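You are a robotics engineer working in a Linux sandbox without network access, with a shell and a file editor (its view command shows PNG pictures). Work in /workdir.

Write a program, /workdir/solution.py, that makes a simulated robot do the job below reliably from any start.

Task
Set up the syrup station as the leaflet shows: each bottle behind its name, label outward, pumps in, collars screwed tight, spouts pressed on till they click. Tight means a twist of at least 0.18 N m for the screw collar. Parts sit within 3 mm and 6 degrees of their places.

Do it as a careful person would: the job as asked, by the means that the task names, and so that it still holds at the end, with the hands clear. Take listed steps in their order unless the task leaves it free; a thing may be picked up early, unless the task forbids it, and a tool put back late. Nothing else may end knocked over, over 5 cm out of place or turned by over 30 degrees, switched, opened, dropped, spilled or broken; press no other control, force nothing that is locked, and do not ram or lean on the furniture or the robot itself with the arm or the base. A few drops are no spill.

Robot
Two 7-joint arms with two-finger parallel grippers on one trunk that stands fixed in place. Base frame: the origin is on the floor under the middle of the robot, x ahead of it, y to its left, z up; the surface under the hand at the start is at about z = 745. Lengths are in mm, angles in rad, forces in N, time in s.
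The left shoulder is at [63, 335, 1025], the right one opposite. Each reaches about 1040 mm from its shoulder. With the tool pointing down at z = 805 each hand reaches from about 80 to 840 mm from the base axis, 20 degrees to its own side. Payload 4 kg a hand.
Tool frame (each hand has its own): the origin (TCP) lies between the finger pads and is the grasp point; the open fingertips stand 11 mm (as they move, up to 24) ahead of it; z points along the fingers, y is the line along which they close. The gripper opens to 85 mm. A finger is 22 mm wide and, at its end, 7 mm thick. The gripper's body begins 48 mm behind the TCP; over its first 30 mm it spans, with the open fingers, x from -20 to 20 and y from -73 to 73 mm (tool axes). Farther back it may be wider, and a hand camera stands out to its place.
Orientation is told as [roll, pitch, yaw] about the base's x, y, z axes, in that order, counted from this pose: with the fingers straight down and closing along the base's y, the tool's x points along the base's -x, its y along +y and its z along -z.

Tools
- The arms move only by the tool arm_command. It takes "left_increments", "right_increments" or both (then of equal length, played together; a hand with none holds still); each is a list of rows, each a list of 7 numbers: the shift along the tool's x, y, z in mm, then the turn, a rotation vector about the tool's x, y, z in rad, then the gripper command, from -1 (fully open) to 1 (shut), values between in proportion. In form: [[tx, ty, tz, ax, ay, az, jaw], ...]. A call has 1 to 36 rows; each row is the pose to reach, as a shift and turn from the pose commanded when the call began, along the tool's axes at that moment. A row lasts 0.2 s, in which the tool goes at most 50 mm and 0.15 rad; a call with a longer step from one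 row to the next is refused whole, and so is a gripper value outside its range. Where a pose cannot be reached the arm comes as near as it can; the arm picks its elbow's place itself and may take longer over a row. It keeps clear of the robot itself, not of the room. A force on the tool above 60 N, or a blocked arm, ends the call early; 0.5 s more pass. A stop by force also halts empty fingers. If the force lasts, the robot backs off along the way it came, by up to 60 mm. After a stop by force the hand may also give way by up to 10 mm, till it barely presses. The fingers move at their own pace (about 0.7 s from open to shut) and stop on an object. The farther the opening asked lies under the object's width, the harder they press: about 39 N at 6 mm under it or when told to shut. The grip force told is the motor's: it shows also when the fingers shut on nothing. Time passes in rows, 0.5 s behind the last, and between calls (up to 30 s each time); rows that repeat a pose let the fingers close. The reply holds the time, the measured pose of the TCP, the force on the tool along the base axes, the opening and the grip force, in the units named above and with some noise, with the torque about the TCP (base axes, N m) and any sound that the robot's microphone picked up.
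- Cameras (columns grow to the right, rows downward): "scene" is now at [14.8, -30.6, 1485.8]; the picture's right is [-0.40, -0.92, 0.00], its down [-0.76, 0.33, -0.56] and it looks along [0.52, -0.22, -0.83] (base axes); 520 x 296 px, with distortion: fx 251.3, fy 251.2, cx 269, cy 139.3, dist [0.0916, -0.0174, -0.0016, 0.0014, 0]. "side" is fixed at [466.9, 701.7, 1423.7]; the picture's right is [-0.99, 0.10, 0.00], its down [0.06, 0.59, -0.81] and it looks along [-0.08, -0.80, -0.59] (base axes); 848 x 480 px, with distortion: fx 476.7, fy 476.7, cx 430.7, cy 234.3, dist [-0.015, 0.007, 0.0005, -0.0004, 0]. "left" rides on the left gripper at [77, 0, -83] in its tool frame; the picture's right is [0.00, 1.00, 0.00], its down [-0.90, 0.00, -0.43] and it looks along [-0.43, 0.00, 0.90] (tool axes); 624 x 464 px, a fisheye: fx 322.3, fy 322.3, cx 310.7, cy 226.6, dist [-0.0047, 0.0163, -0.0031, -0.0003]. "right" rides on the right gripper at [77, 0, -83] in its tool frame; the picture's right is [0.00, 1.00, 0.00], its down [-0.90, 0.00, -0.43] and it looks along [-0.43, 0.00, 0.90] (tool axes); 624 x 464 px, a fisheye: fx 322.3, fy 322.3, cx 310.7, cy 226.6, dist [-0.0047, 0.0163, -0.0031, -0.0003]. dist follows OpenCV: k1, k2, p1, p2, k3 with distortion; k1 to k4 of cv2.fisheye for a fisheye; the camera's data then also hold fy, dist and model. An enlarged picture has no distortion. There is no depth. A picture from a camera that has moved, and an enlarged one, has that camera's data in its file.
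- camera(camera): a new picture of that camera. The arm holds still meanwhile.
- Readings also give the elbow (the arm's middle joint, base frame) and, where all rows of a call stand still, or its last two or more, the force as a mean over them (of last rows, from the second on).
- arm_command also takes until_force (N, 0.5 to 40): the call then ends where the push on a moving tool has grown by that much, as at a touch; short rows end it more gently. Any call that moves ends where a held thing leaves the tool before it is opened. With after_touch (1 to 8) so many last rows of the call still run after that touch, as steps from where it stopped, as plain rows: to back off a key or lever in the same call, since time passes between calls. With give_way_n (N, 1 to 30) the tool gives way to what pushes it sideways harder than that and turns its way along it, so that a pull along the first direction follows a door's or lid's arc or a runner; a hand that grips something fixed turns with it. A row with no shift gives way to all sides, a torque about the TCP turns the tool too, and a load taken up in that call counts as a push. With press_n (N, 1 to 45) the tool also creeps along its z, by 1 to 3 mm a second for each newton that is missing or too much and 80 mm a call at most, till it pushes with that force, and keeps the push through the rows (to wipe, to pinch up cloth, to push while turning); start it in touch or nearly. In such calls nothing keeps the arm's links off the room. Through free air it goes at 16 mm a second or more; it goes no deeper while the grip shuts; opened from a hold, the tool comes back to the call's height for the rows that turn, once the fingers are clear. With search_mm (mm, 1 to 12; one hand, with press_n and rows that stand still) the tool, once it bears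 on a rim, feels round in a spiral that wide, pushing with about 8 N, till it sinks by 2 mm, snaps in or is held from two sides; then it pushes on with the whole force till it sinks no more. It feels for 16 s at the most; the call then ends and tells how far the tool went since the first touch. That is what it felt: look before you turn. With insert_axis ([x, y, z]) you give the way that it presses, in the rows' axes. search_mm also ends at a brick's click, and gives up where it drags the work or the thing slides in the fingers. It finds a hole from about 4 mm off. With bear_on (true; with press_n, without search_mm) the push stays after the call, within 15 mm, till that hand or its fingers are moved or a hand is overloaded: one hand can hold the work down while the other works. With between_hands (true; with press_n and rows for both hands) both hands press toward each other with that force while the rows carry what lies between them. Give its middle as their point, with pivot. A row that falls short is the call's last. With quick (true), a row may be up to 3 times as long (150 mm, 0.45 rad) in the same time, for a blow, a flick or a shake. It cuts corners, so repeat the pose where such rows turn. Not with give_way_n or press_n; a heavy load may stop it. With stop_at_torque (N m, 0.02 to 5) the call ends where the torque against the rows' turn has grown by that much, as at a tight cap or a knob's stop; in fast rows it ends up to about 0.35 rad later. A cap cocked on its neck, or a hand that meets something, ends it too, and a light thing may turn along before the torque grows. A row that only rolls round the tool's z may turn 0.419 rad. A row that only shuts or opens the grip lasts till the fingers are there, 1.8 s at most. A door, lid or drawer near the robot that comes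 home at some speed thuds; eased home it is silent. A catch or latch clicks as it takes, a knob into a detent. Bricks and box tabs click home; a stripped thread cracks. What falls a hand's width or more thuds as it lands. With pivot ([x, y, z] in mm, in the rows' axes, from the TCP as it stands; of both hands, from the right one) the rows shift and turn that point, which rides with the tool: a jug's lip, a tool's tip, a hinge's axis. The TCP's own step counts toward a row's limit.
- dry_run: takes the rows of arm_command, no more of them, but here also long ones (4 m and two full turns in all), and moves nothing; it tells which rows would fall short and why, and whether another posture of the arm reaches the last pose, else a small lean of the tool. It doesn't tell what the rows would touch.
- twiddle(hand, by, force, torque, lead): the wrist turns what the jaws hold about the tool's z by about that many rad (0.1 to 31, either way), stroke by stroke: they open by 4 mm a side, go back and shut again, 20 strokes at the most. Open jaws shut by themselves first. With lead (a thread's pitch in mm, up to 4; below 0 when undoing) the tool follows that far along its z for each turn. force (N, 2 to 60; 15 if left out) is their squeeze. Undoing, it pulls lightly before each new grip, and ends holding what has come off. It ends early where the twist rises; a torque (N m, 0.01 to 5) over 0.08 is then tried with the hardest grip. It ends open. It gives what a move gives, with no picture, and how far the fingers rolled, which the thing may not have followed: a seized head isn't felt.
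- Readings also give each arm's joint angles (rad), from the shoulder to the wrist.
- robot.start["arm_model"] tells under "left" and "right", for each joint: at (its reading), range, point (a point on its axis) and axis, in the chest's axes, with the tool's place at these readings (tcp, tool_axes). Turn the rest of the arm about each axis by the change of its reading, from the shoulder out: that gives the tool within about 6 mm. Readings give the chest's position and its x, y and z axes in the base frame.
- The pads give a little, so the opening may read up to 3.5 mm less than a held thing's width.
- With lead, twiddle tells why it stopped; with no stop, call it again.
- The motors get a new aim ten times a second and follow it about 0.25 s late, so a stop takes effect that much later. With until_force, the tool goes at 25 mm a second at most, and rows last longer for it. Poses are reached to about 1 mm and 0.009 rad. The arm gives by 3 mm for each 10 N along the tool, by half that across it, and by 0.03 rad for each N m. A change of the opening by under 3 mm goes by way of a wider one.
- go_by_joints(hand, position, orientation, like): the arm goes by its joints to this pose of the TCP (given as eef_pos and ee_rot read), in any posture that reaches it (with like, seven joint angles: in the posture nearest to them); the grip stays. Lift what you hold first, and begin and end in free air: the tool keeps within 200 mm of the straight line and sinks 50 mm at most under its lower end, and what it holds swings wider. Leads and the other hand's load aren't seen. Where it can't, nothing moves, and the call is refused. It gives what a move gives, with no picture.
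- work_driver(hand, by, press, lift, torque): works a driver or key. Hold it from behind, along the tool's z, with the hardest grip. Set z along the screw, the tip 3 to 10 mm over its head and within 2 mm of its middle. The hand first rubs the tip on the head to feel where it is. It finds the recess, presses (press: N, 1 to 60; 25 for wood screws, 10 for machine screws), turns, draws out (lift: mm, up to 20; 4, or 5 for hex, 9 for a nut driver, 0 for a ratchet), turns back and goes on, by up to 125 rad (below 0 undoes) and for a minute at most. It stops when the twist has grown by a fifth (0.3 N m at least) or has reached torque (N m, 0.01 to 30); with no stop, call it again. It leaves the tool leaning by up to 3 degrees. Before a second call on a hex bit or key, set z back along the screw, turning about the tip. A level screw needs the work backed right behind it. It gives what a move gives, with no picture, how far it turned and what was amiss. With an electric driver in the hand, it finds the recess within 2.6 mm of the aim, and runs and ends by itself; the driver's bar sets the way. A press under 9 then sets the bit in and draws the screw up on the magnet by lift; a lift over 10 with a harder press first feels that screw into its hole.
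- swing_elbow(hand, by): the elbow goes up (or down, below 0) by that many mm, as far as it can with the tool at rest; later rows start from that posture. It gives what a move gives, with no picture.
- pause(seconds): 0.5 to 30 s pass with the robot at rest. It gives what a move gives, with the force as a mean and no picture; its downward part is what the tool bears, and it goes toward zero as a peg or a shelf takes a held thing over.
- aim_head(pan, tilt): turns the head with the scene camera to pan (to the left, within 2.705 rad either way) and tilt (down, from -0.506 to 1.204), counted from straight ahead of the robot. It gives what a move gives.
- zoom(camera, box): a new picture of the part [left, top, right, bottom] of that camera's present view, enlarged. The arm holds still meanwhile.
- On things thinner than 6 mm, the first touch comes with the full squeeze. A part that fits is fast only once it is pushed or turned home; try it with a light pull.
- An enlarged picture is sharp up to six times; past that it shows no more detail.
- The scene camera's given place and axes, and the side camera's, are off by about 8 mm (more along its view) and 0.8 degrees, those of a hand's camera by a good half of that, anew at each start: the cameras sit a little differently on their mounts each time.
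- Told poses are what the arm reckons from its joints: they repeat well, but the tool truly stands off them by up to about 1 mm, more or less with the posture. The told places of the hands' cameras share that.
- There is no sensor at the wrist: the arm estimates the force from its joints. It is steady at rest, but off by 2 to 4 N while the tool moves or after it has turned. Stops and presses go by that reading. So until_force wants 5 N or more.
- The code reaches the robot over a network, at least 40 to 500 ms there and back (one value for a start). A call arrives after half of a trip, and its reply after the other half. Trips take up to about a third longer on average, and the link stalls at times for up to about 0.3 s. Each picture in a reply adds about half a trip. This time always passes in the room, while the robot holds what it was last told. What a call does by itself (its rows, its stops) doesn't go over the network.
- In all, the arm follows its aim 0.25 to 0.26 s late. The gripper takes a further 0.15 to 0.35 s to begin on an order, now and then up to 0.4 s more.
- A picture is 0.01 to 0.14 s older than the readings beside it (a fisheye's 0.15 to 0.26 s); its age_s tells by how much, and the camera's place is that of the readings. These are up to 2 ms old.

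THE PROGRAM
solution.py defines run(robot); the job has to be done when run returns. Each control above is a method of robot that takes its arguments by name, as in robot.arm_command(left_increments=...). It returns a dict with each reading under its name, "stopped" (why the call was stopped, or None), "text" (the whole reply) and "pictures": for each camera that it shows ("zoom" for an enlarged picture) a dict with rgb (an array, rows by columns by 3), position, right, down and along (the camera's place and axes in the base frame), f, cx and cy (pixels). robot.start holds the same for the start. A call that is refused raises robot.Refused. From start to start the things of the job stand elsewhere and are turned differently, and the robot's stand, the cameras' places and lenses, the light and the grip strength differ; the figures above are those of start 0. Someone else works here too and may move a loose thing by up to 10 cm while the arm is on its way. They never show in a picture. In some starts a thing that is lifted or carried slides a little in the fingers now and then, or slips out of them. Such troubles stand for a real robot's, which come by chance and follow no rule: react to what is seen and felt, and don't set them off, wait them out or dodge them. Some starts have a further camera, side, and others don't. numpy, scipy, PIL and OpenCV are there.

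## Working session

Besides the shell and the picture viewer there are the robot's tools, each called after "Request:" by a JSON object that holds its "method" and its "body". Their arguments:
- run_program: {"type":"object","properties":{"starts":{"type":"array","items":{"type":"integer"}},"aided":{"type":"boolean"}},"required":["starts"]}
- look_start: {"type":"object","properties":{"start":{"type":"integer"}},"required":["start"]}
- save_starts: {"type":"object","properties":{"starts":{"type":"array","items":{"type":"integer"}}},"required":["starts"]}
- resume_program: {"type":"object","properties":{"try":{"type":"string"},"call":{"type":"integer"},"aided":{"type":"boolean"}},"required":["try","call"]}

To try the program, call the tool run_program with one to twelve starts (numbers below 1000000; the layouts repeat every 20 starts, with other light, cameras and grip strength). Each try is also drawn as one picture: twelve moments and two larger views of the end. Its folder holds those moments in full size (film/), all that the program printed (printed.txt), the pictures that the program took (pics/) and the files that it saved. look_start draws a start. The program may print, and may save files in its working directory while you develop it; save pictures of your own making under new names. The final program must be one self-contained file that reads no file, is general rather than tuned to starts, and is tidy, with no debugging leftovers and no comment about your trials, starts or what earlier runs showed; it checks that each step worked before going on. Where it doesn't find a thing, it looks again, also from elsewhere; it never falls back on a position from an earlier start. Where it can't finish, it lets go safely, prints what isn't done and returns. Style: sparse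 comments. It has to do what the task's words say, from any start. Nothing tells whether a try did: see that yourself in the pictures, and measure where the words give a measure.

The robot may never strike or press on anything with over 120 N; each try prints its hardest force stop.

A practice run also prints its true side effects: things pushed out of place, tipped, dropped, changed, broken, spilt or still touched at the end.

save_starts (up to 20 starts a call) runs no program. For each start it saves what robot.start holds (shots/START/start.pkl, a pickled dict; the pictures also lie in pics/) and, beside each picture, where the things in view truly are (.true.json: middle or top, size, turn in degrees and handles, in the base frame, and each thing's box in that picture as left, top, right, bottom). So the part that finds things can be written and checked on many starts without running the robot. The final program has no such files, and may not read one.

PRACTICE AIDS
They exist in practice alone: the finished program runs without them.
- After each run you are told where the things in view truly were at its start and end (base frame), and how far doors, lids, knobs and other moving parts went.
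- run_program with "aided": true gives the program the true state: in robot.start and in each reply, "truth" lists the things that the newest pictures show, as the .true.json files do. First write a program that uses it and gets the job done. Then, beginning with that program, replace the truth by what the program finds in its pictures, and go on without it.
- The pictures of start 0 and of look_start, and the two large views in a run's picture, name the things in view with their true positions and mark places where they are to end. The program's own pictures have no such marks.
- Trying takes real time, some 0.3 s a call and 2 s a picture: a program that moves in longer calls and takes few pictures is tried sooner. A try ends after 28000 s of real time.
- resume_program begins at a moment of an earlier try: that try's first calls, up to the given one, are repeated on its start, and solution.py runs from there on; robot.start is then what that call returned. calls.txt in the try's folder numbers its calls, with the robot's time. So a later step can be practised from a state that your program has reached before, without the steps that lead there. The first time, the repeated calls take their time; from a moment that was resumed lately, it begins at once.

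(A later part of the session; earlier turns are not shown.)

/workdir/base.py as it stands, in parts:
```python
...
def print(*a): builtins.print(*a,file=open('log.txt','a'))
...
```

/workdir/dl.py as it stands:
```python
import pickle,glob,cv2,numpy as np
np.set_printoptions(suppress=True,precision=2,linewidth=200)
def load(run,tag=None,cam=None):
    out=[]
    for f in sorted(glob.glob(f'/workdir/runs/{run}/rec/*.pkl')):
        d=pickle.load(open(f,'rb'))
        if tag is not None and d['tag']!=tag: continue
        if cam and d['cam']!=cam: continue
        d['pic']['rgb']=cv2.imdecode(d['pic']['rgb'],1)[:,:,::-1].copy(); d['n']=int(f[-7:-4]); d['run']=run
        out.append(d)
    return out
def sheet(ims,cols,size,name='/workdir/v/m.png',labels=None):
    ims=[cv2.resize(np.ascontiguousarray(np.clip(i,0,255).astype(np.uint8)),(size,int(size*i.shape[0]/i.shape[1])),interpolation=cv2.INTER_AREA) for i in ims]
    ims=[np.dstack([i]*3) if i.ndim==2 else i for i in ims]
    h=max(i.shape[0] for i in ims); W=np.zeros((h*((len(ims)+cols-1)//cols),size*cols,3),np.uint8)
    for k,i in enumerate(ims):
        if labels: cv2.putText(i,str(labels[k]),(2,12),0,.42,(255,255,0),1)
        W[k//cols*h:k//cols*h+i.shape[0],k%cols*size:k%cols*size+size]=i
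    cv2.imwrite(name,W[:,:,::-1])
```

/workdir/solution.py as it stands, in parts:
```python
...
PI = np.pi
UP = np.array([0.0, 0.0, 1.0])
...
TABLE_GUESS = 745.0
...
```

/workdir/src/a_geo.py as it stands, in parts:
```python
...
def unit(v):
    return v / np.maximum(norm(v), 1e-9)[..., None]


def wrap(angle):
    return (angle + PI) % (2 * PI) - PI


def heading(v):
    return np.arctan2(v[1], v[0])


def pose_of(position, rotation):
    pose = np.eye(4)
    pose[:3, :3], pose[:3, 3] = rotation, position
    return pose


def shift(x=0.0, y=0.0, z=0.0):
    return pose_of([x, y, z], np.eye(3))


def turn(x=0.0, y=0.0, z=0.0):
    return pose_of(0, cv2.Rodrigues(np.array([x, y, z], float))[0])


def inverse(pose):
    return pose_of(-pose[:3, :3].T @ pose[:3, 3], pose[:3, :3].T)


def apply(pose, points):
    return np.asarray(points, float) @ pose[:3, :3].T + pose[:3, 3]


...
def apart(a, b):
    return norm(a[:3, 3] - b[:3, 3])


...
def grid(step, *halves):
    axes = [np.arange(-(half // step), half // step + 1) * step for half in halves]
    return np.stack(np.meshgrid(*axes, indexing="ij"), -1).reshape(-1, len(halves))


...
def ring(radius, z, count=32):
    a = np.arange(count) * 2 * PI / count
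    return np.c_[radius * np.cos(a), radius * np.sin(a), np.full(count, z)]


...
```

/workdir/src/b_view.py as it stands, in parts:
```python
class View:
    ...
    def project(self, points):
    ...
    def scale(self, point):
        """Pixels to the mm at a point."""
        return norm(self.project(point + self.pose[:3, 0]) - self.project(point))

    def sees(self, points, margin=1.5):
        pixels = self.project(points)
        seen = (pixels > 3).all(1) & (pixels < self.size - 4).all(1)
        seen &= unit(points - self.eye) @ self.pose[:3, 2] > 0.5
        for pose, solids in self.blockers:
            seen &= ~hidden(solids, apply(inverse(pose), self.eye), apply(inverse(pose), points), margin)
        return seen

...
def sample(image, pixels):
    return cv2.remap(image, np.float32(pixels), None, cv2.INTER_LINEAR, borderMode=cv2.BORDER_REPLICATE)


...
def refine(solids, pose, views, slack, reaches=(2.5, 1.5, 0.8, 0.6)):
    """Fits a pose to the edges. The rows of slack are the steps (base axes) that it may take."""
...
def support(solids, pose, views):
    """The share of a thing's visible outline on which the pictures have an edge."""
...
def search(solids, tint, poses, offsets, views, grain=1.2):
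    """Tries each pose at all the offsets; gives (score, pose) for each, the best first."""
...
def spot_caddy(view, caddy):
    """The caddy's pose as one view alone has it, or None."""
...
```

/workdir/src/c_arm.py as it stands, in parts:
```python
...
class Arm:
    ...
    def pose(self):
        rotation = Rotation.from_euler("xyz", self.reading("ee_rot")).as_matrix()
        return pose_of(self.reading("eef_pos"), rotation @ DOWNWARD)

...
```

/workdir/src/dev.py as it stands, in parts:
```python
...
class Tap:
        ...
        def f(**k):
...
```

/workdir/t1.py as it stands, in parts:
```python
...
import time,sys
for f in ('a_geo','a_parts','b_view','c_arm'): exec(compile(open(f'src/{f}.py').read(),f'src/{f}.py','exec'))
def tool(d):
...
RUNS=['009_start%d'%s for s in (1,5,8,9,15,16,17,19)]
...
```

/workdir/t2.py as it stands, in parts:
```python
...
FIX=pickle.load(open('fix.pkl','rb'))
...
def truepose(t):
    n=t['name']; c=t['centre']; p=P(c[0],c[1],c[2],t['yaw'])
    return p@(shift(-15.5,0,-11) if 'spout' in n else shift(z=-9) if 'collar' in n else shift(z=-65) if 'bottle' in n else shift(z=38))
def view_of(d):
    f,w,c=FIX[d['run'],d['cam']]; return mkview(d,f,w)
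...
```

```bash
cd /workdir && cat > src/c_find.py <<'E'


ON_LEVEL = np.diag([5, 5, 0, 0, 0, 0.2])[[0, 1, 5]]
ANYHOW = np.diag([4, 4, 4, 0.1, 0.1, 0.1])


def yaw_steps(kind, step):
    period = 2 * PI / kind.symmetry if kind.symmetry else step
    return np.linspace(0, period, round(period / step), endpoint=False)


def plane_blob(mask, points):
    """The largest patch of a mask over a level grid: its pose (x along the short side, to the robot) and size."""
    labels, count = ndimage.label(ndimage.binary_opening(mask))
    if count == 0:
        return None, (0, 0)
    patch = points[labels == np.bincount(labels[labels > 0]).argmax()]
    middle, size, angle = cv2.minAreaRect(np.float32(patch[:, :2]))
    yaw = np.radians(angle) + (size[0] > size[1]) * PI / 2
    return shift(*middle, patch[0, 2]) @ turn(z=yaw + PI * (np.cos(yaw) > 0)), np.sort(size)


def find_station(view):
    """The board's pose and size and the caddy's rough pose, from far off; or None."""
    level = TABLE_GUESS + BOARD_THICKNESS
    points = (grid(3, 450, 750, 0) + [500, 0, level]).reshape(301, 501, 3)
    seen = view.sees(points.reshape(-1, 3)).reshape(points.shape[:2])
    colours = sample(view.rgb, view.project(points))[seen]
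    grey = np.median(colours / (colours.mean(1, keepdims=True) + 1), axis=0)
    view.white = grey / grey.mean()
    board, size = plane_blob(seen & (sample(view.tint(is_teal), view.project(points)) > 0.5), points)
    if size[0] < 150:
        return None
    inside = (abs(apply(inverse(board), points)[..., :2]) < size / 2 - 35).all(-1)
    caddy, extent = plane_blob(inside & (sample(view.tint(is_white), view.project(points + 36 * UP)) > 0.5), points)
    return (board, size, caddy) if np.allclose(extent, (80, 240), atol=25) else None


def read_plates(view, caddy):
    """The bottle for each pocket, by the colour of the name in front of it; or None."""
    hues = []
    for y in POCKETS:
        points = apply(caddy, grid(2, 0, 24, 6) + [40, y, 18])
        hues.append(sample(view.colour, view.project(points)[None])[0, :, 1:].sum(1).mean())
    if np.diff(np.sort(hues)).min() < 0.12:
        return None
    return [BOTTLES[rank] for rank in np.argsort(np.argsort(hues))]


def colour_share(kind, pose, views):
    """How much of its colour a thing shows where it is thought to be; None if that is out of sight."""
    points = apply(pose, ring(0.33 * kind.width, kind.mark, 12))
    shares = [sample(view.tint(kind.tint), view.project(points)[None]).mean()
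              for view in views if view.sees(points).all()]
    return np.mean(shares) if shares else None


def print_on_faces(pose, view):
    """For each face of a bottle, how much print it shows; nan for one that is out of sight."""
    amounts = np.full(4, np.nan)
    for k in range(4):
        face = pose @ turn(z=k * PI / 2) @ shift(24, 0, 57)
        points = apply(face, grid(0.75, 0, 12, 15))
        if unit(view.eye - face[:3, 3]) @ face[:3, 0] > 0.2 and view.sees(points[::7]).mean() > 0.95:
            light = sample(view.colour, view.project(points).reshape(33, 41, 2))[..., 0]
            rows = light.mean(0)
            amounts[k] = (rows - ndimage.gaussian_filter1d(rows, 6, mode="nearest")).std() / rows.mean()
    return amounts


def spots(kind, views, points, step):
    """The places of a grid at which the views show a patch of a kind's colour and size."""
    flat, width = points.reshape(-1, 3), max(kind.width, 24) / step
    total, count = 0, 0
    for view in views:
        seen = view.sees(flat).reshape(points.shape[:3])
        tint = sample(view.tint(kind.tint), view.project(points).reshape(len(points), -1, 2)).reshape(seen.shape) * seen
        near, far = (ndimage.gaussian_filter(tint, (k * width, k * width, 0)) for k in (0.25, 0.8))
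        total, count = total + np.sqrt(np.maximum(near - far, 0)) * seen, count + seen
    score = total / np.maximum(count, 1) * (count >= min(2, points.shape[2]))
    peaks = (score == ndimage.maximum_filter(score, int(width))) & (score > 0.33)
    return points[peaks][np.argsort(-score[peaks])]


def best_fit(kind, solids, found, views, slack):
    fits = [refine(solids, pose, views, slack) for _, pose in found]
    return max(((support(solids, pose, views), pose) for pose in fits), key=lambda fit: fit[0])


def fit_upright(kind, place, views):
    poses = [shift(*place) @ turn(z=yaw) for yaw in yaw_steps(kind, 0.13)]
    found = search(kind.top, kind.tint, poses, grid(1.5, 15, 15, 0), views)
    return best_fit(kind, kind.top, found[:2], views, ON_LEVEL)


def fit_near(kind, pose, views, reach=12):
    """Finds a thing again close to where it was."""
    poses = [pose_of(pose[:3, 3], (turn(z=yaw) @ pose)[:3, :3]) for yaw in (0, -0.08, 0.08)]
    found = search(kind.solids, kind.tint, poses, grid(1, reach, reach, 0), views, 0.8)
    return best_fit(kind, kind.solids, found[:1], views, ON_LEVEL)
E
sed -i "s/for f in ('a_geo','a_parts','b_view','c_arm')/for f in ('a_geo','a_parts','b_view','c_arm','c_find')/" t1.py
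cat > t6.py <<'E'
from t2 import *
import json
for s in range(20):
    st=pickle.load(open(f'shots/{s}/start.pkl','rb')); v=View(st['pictures']['scene']); f=find_station(v)
    T=json.load(open(f'shots/{s}/pics/000_scene.true.json'))['things']; c=[t for t in T if 'caddy' in t['name']]
    print(s,st['head pan, tilt'],v.white,None if f is None or not c else (f[1],f[2][:2,3]-c[0]['centre'][:2],(f[2]-f[0])[:2,3],round(wrap(heading(f[2][:3,0])-PI),3)))
for r in RUNS:
    d=load(r,'scene')[0]; v=View(d['pic']); f=find_station(v); c=FIX[r,'left'][2]; q=spot_caddy(v,f[2])
    hues=[sample(v.colour, v.project(apply(q, grid(2, 0, 24, 6) + [40, y, 18]))[None])[0, :, 1:].sum(1).mean() for y in POCKETS]
    print(r,f[1],(f[2]-c)[:2,3],(f[2]-f[0])[:2,3],(q-c)[:3,3],np.array(hues),[k.name[:4] for k in read_plates(v,q)])
E
python t6.py
cat > t7.py <<'E'
from t2 import *
import collections
R=collections.defaultdict(list); L=[[],[]]
for r in RUNS:
  for tag in ('bottles','bottlesraw','survey','surveyraw'):
    for d in load(r,tag):
        v=view_of(d); cad=FIX[r,d['cam']][2]
        for k in KINDS:
            T=[truepose(t) for t in d['truth'] if (k.name[:4] in t['name'] if k is not PUMP else t['name']=='syrup pump')]
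            z=757+(126 if k is PUMP else 0)
            pts=(grid(3,165,366,0)+[cad[0,3]-40,cad[1,3],z+k.mark]).reshape(111,245,1,3)
            t0=time.time(); S=spots(k,[v],pts,3)[:6]; got=0
            for p in S:
                s,q=fit_upright(k,p-k.mark*UP,[v]); c=colour_share(k,q,[v])
                t=min(T,key=lambda t:apart(t,q)) if T else shift(); e=apart(t,q)
                ye=0 if not k.symmetry else abs(wrap(k.symmetry*(heading(q[:3,0])-heading(t[:3,0]))))/k.symmetry*57
                R[k.name[:4],tag[-3:]=='raw',e<8 and ye<8].append((s,-1 if c is None else c,e,ye,v.scale(q[:3,3])))
                if e<8 and k in BOTTLES and tag=='bottles':
                    a=print_on_faces(t,v); L[0].append(a[0]); L[1]+=list(a[1:])
for n,a in sorted(R.items()): print(n,len(a),*np.percentile(a,[0,50,100],axis=0).T)
for l in L: l=np.array(l); print(np.sort(l[~np.isnan(l)])*10)
E
time python t7.py
```

```text
0 [-0.408, 0.974] [1.08 1.   0.93] (array([380.84, 782.42]), array([11.5, -2.5]), array([ 4.02, 40.1 ]), np.float64(0.0))
1 [-0.396, 0.77] [1.05 1.   0.96] None
2 [0.216, 1.033] [1.13 0.98 0.89] None
3 [-0.091, 0.941] [1.15 0.98 0.87] (array([388.85, 771.26]), array([  2. , -10.5]), array([-1.66, 37.65]), np.float64(0.0))
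4 [-0.209, 0.881] [1.09 1.01 0.9 ] None
5 [0.204, 0.977] [1.02 0.99 0.99] None
6 [-0.049, 0.967] [1.07 0.99 0.94] None
7 [-0.169, 0.941] [1.07 1.   0.93] (array([384.66, 787.73]), array([ 6.5, -2.5]), array([ 2.24, 41.99]), np.float64(0.0))
8 [0.209, 0.941] [1.01 0.99 0.99] None
9 [-0.166, 0.986] [1.05 1.   0.94] (array([384., 780.]), array([ 16. , -10.5]), array([ 3. , 37.5]), np.float64(0.0))
10 [0.162, 0.97] [1.09 0.98 0.93] None
11 [-0.166, 0.906] [1.06 1.   0.94] None
12 [-0.068, 0.984] [1.11 0.99 0.9 ] None
13 [-0.082, 1.019] [1.07 1.   0.93] None
14 [-0.251, 0.951] [1.05 0.98 0.97] None
15 [0.175, 1.072] [1.04 0.98 0.98] None
16 [0.059, 0.869] [1.08 1.   0.92] None
17 [0.058, 0.967] [1.03 0.99 0.98] None
18 [0.103, 0.96] [1.09 0.99 0.93] None
19 [-0.159, 0.899] [1.05 0.99 0.96] (array([393., 777.]), array([-7.5,  0.5]), array([-6., 42.]), np.float64(0.0))
('cara', False, np.False_) 14 [0.12 0.26 0.38] [-1.   -1.    0.23] [122.45 196.29 395.87] [ 7.8  20.17 41.1 ] [1.26 1.94 2.44]
('cara', False, np.True_) 16 [0.73 0.79 0.84] [0.71 0.81 0.86] [0.42 0.88 3.  ] [0.11 0.36 0.82] [1.65 1.84 2.06]
('cara', True, np.False_) 28 [0.11 0.29 0.49] [-1.    0.18  0.41] [110.28 211.93 631.19] [ 7.81 27.28 41.85] [0.41 0.72 0.94]
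('cara', True, np.True_) 16 [0.62 0.73 0.81] [0.68 0.82 0.92] [0.32 0.98 2.18] [0.15 0.43 1.1 ] [0.85 0.9  0.94]
('coll', False, np.False_) 6 [0.25 0.35 0.49] [0.03 0.17 0.22] [268.79 334.55 527.87] [0. 0. 0.] [1.75 1.81 1.97]
('coll', False, True) 24 [0.53 0.75 0.88] [1. 1. 1.] [0.25 1.32 2.03] [0. 0. 0.] [1.44 1.47 1.51]
('coll', True, np.False_) 4 [0.4  0.45 0.7 ] [0.12 0.14 1.  ] [  8.61 333.31 452.82] [0. 0. 0.] [0.34 0.87 0.89]
('coll', True, True) 39 [0.48 0.74 0.87] [-1.  1.  1.] [0.51 2.09 6.27] [0. 0. 0.] [0.35 0.87 0.94]
('mint', False, np.False_) 1 [0.2 0.2 0.2] [0.48 0.48 0.48] [46.59 46.59 46.59] [14.74 14.74 14.74] [1.79 1.79 1.79]
('mint', False, np.True_) 16 [0.4  0.74 0.81] [0.67 0.85 1.  ] [0.29 1.37 3.17] [0.05 0.3  0.88] [1.61 1.88 2.08]
('mint', True, np.False_) 29 [0.14 0.28 0.47] [-1.    0.18  0.55] [ 47.37 207.01 363.35] [ 1.39 16.26 42.2 ] [0.45 0.63 0.88]
('mint', True, np.True_) 16 [0.64 0.73 0.81] [0.61 0.88 1.  ] [0.34 1.32 2.76] [0.04 0.55 1.19] [0.81 0.88 0.98]
('pump', False, np.False_) 121 [0.   0.19 0.43] [-1.    0.85  1.  ] [ 44.25 392.06 564.71] [0. 0. 0.] [1.89 2.74 4.13]
('pump', False, True) 23 [0.74 0.79 0.84] [0.73 1.   1.  ] [0.34 0.79 2.14] [0. 0. 0.] [2.65 2.69 2.81]
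('pump', True, np.False_) 120 [0.   0.24 0.61] [-1.    0.85  1.  ] [ 81.06 366.51 564.69] [0. 0. 0.] [0.73 1.13 1.8 ]
('pump', True, True) 24 [0.64 0.73 0.8 ] [0.79 1.   1.  ] [0.13 0.73 2.56] [0. 0. 0.] [1.38 1.47 1.58]
('rasp', False, np.False_) 3 [0.33 0.4  0.42] [-1.   0.   0.2] [214.26 227.89 233.56] [ 3.5  28.26 39.64] [1.51 1.58 1.7 ]
('rasp', False, np.True_) 16 [0.72 0.78 0.82] [0.84 0.95 1.  ] [0.25 1.05 2.43] [0.02 0.42 0.86] [1.48 1.83 2.37]
('rasp', True, np.False_) 22 [0.19 0.36 0.55] [-1.    0.19  0.83] [ 21.64 216.74 252.73] [ 0.51  6.78 43.16] [0.4  0.68 0.81]
('rasp', True, np.True_) 16 [0.56 0.73 0.79] [0.83 0.95 1.  ] [0.29 1.12 2.43] [0.04 0.41 1.2 ] [0.82 0.92 1.01]
('spou', False, np.False_) 120 [0.12 0.3  0.46] [-1.    0.78  1.  ] [ 78.96 356.03 549.43] [  3.91  83.8  178.35] [1.25 1.77 2.44]
('spou', False, np.True_) 24 [0.5  0.69 0.81] [1. 1. 1.] [0.3  1.24 2.14] [0.07 0.71 2.26] [1.32 1.36 1.4 ]
('spou', True, np.False_) 117 [0.   0.37 0.59] [-1.    0.73  1.  ] [ 93.8  302.5  547.25] [  2.61  88.07 179.  ] [0.3  0.77 1.02]
('spou', True, np.True_) 27 [0.6  0.7  0.83] [-1.  1.  1.] [0.8  1.72 3.47] [0.01 0.95 6.59] [0.53 0.84 0.88]
[0.6  0.92 1.08 1.12 1.18 1.18 1.2  1.23 1.28 1.39 1.47 1.63]
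[0.01 0.01 0.01 0.01 0.01 0.01 0.02 0.02 0.02 0.02 0.02 0.02 0.02 0.02 0.02 0.02 0.02 0.02 0.02 0.02 0.02 0.02 0.02 0.02 0.03 0.03 0.03 0.03 0.03 0.03 0.03 0.03 0.03 0.03 0.04 0.04 0.04 0.04 0.04
 0.05 0.05 0.05 0.06 0.06 0.06]Traceback (most recent call last):
  File "/workdir/t6.py", line 8, in <module>
    d=load(r,'scene')[0]; v=View(d['pic']); f=find_station(v); c=FIX[r,'left'][2]; q=spot_caddy(v,f[2])
                                                                                                  ~^^^
TypeError: 'NoneType' object is not subscriptable

real	1m32.749s
user	1m56.489s
sys	0m0.789s
```

```bash
cd /workdir && python - <<'E'
s=open('src/c_find.py').read()
i=s.index("def plane_blob");j=s.index("def read_plates")
s=s[:i]+'''def rectangle_of(mask, points):
    """The largest patch of a mask over a level grid, as a pose (x across it, to the robot) and a size."""
    labels, count = ndimage.label(ndimage.binary_opening(ndimage.binary_fill_holes(mask), iterations=3))
    if count == 0:
        return None, np.zeros(2)
    patch = points[labels == np.bincount(labels[labels > 0]).argmax()]
    boxes = []
    for yaw in np.radians(np.arange(90, 270, 0.5)):
        along = apply(turn(z=-yaw), patch)[:, :2]
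        ends = []
        for values in along.T:
            counts, edges = np.histogram(values, np.arange(values.min() - 9, values.max() + 9))
            counts = ndimage.gaussian_filter1d(counts * 1.0, 2)
            ends.append(edges[:-1][counts > 0.5 * counts.max()][[0, -1]] + 0.5)
        middle, size = np.mean(ends, axis=1), np.ptp(ends, axis=1)
        fit = 2 * (abs(along - middle) < size / 2).all(1).sum() * 9 - size.prod()
        boxes.append((fit * (size[0] < size[1]), turn(z=yaw) @ shift(*middle, patch[0, 2]), size))
    return max(boxes, key=lambda found: found[0])[1:]


def find_station(view):
    """The board's pose and size and the caddy's rough pose, from far off; or None."""
    points = (grid(3, 450, 750, 0) + [500, 0, TABLE_GUESS + BOARD_THICKNESS]).reshape(301, 501, 3)
    seen = view.sees(points.reshape(-1, 3)).reshape(points.shape[:2])
    colours = sample(view.rgb, view.project(points))[seen]
    grey = np.median(colours / (colours.mean(1, keepdims=True) + 1), axis=0)
    view.white = grey / grey.mean()
    board, size = rectangle_of(seen & (sample(view.tint(is_teal), view.project(points)) > 0.5), points)
    if size[0] < 150:
        return None
    inside = (abs(apply(inverse(board), points)[..., :2]) < size / 2 - 35).all(-1)
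    metal = sample(view.tint(is_plain), view.project(points + 36 * UP)) > 0.5
    caddy, extent = rectangle_of(inside & metal, points)
    return (board, size, caddy) if np.allclose(extent, (80, 240), atol=25) else None


'''+s[j:]
open('src/c_find.py','w').write(s)
E
python t6.py
```

```text
0 [-0.408, 0.974] [1.08 1.   0.93] (array([309., 705.]), array([ 6.49, -3.93]), array([32.83,  2.34]), np.float64(0.009))
1 [-0.396, 0.77] [1.05 1.   0.96] None
2 [0.216, 1.033] [1.13 0.98 0.89] (array([307., 701.]), array([-7.5, 16. ]), array([33.5,  0. ]), np.float64(0.0))
3 [-0.091, 0.941] [1.15 0.98 0.87] None
4 [-0.209, 0.881] [1.09 1.01 0.9 ] (array([312., 719.]), array([-1.64,  3.1 ]), array([32.91,  1.68]), np.float64(0.026))
5 [0.204, 0.977] [1.02 0.99 0.99] (array([307., 694.]), array([ 7.5, 15. ]), array([31.7 , -0.74]), np.float64(0.0))
6 [-0.049, 0.967] [1.07 0.99 0.94] (array([303., 696.]), array([-4.,  1.]), array([33. ,  3.5]), np.float64(0.0))
7 [-0.169, 0.941] [1.07 1.   0.93] (array([308., 704.]), array([-1., -3.]), array([32.01,  2.3 ]), np.float64(0.0))
8 [0.209, 0.941] [1.01 0.99 0.99] (array([305., 693.]), array([-12.89,   2.76]), array([31.91,  1.64]), np.float64(-0.017))
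9 [-0.166, 0.986] [1.05 1.   0.94] (array([309., 705.]), array([  9.5, -11. ]), array([33.5,  4. ]), np.float64(0.0))
10 [0.162, 0.97] [1.09 0.98 0.93] (array([312., 709.]), array([-5.5,  6. ]), array([33.,  0.]), np.float64(0.0))
11 [-0.166, 0.906] [1.06 1.   0.94] (array([307., 705.]), array([-10.5,  16. ]), array([29.87,  1.23]), np.float64(0.0))
12 [-0.068, 0.984] [1.11 0.99 0.9 ] (array([301., 686.]), array([-7.,  3.]), array([31. ,  1.5]), np.float64(0.0))
13 [-0.082, 1.019] [1.07 1.   0.93] (array([310., 706.]), array([ 7. , -9.5]), array([30.5 ,  1.81]), np.float64(0.0))
14 [-0.251, 0.951] [1.05 0.98 0.97] (array([308., 703.]), array([-14.04,   4.18]), array([32.37,  2.31]), np.float64(-0.017))
15 [0.175, 1.072] [1.04 0.98 0.98] (array([305., 691.]), array([ -0.57, -12.21]), array([32.84,  4.33]), np.float64(0.017))
16 [0.059, 0.869] [1.08 1.   0.92] (array([304., 700.]), array([-21. ,   5.5]), array([30.79,  1.82]), np.float64(0.0))
17 [0.058, 0.967] [1.03 0.99 0.98] (array([311., 709.]), array([-8.5,  5. ]), array([33.5,  2. ]), np.float64(0.0))
18 [0.103, 0.96] [1.09 0.99 0.93] (array([315., 714.]), array([ 1.84, -3.26]), array([32.99,  3.01]), np.float64(-0.009))
19 [-0.159, 0.899] [1.05 0.99 0.96] (array([307., 693.]), array([-15. ,  -1.5]), array([30. ,  4.5]), np.float64(0.0))
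009_start1 [311. 709.] [  7.65 -18.31] [31.95  2.03] [  8.23 -16.84  12.56] [ 0.04 -0.63  0.43] ['cara', 'mint', 'rasp']
009_start5 [303. 693.] [13.09 13.16] [39. -0.] [14.61 13.17  1.65] [ 0.09 -0.6   0.41] ['cara', 'mint', 'rasp']
009_start8 [302. 694.] [-5.59  0.56] [40.   2.5] [-4.41  1.53  0.77] [ 0.07 -0.67  0.49] ['cara', 'mint', 'rasp']
009_start9 [306. 706.] [ 16.87 -10.81] [40.98  4.84] [ 11.97 -10.6    9.25] [ 0.09 -0.75  0.58] ['cara', 'mint', 'rasp']
009_start15 [301. 691.] [  0.65 -14.05] [34.02  3.56] [  8.27 -13.36  -1.56] [ 0.05 -0.69  0.42] ['cara', 'mint', 'rasp']
009_start16 [302. 692.] [-12.07   5.15] [40.5  5. ] [-13.79   4.97   4.89] [ 0.05 -0.62  0.42] ['cara', 'mint', 'rasp']
009_start17 [309. 709.] [-1.12  4.74] [41.42  3.6 ] [-10.48   3.81  15.93] [ 0.08 -0.58  0.45] ['cara', 'mint', 'rasp']
009_start19 [302. 689.] [-7.36 -4.29] [39.94  3.79] [-4.04 -3.52 -1.67] [ 0.06 -0.72  0.5 ] ['cara', 'mint', 'rasp']
```

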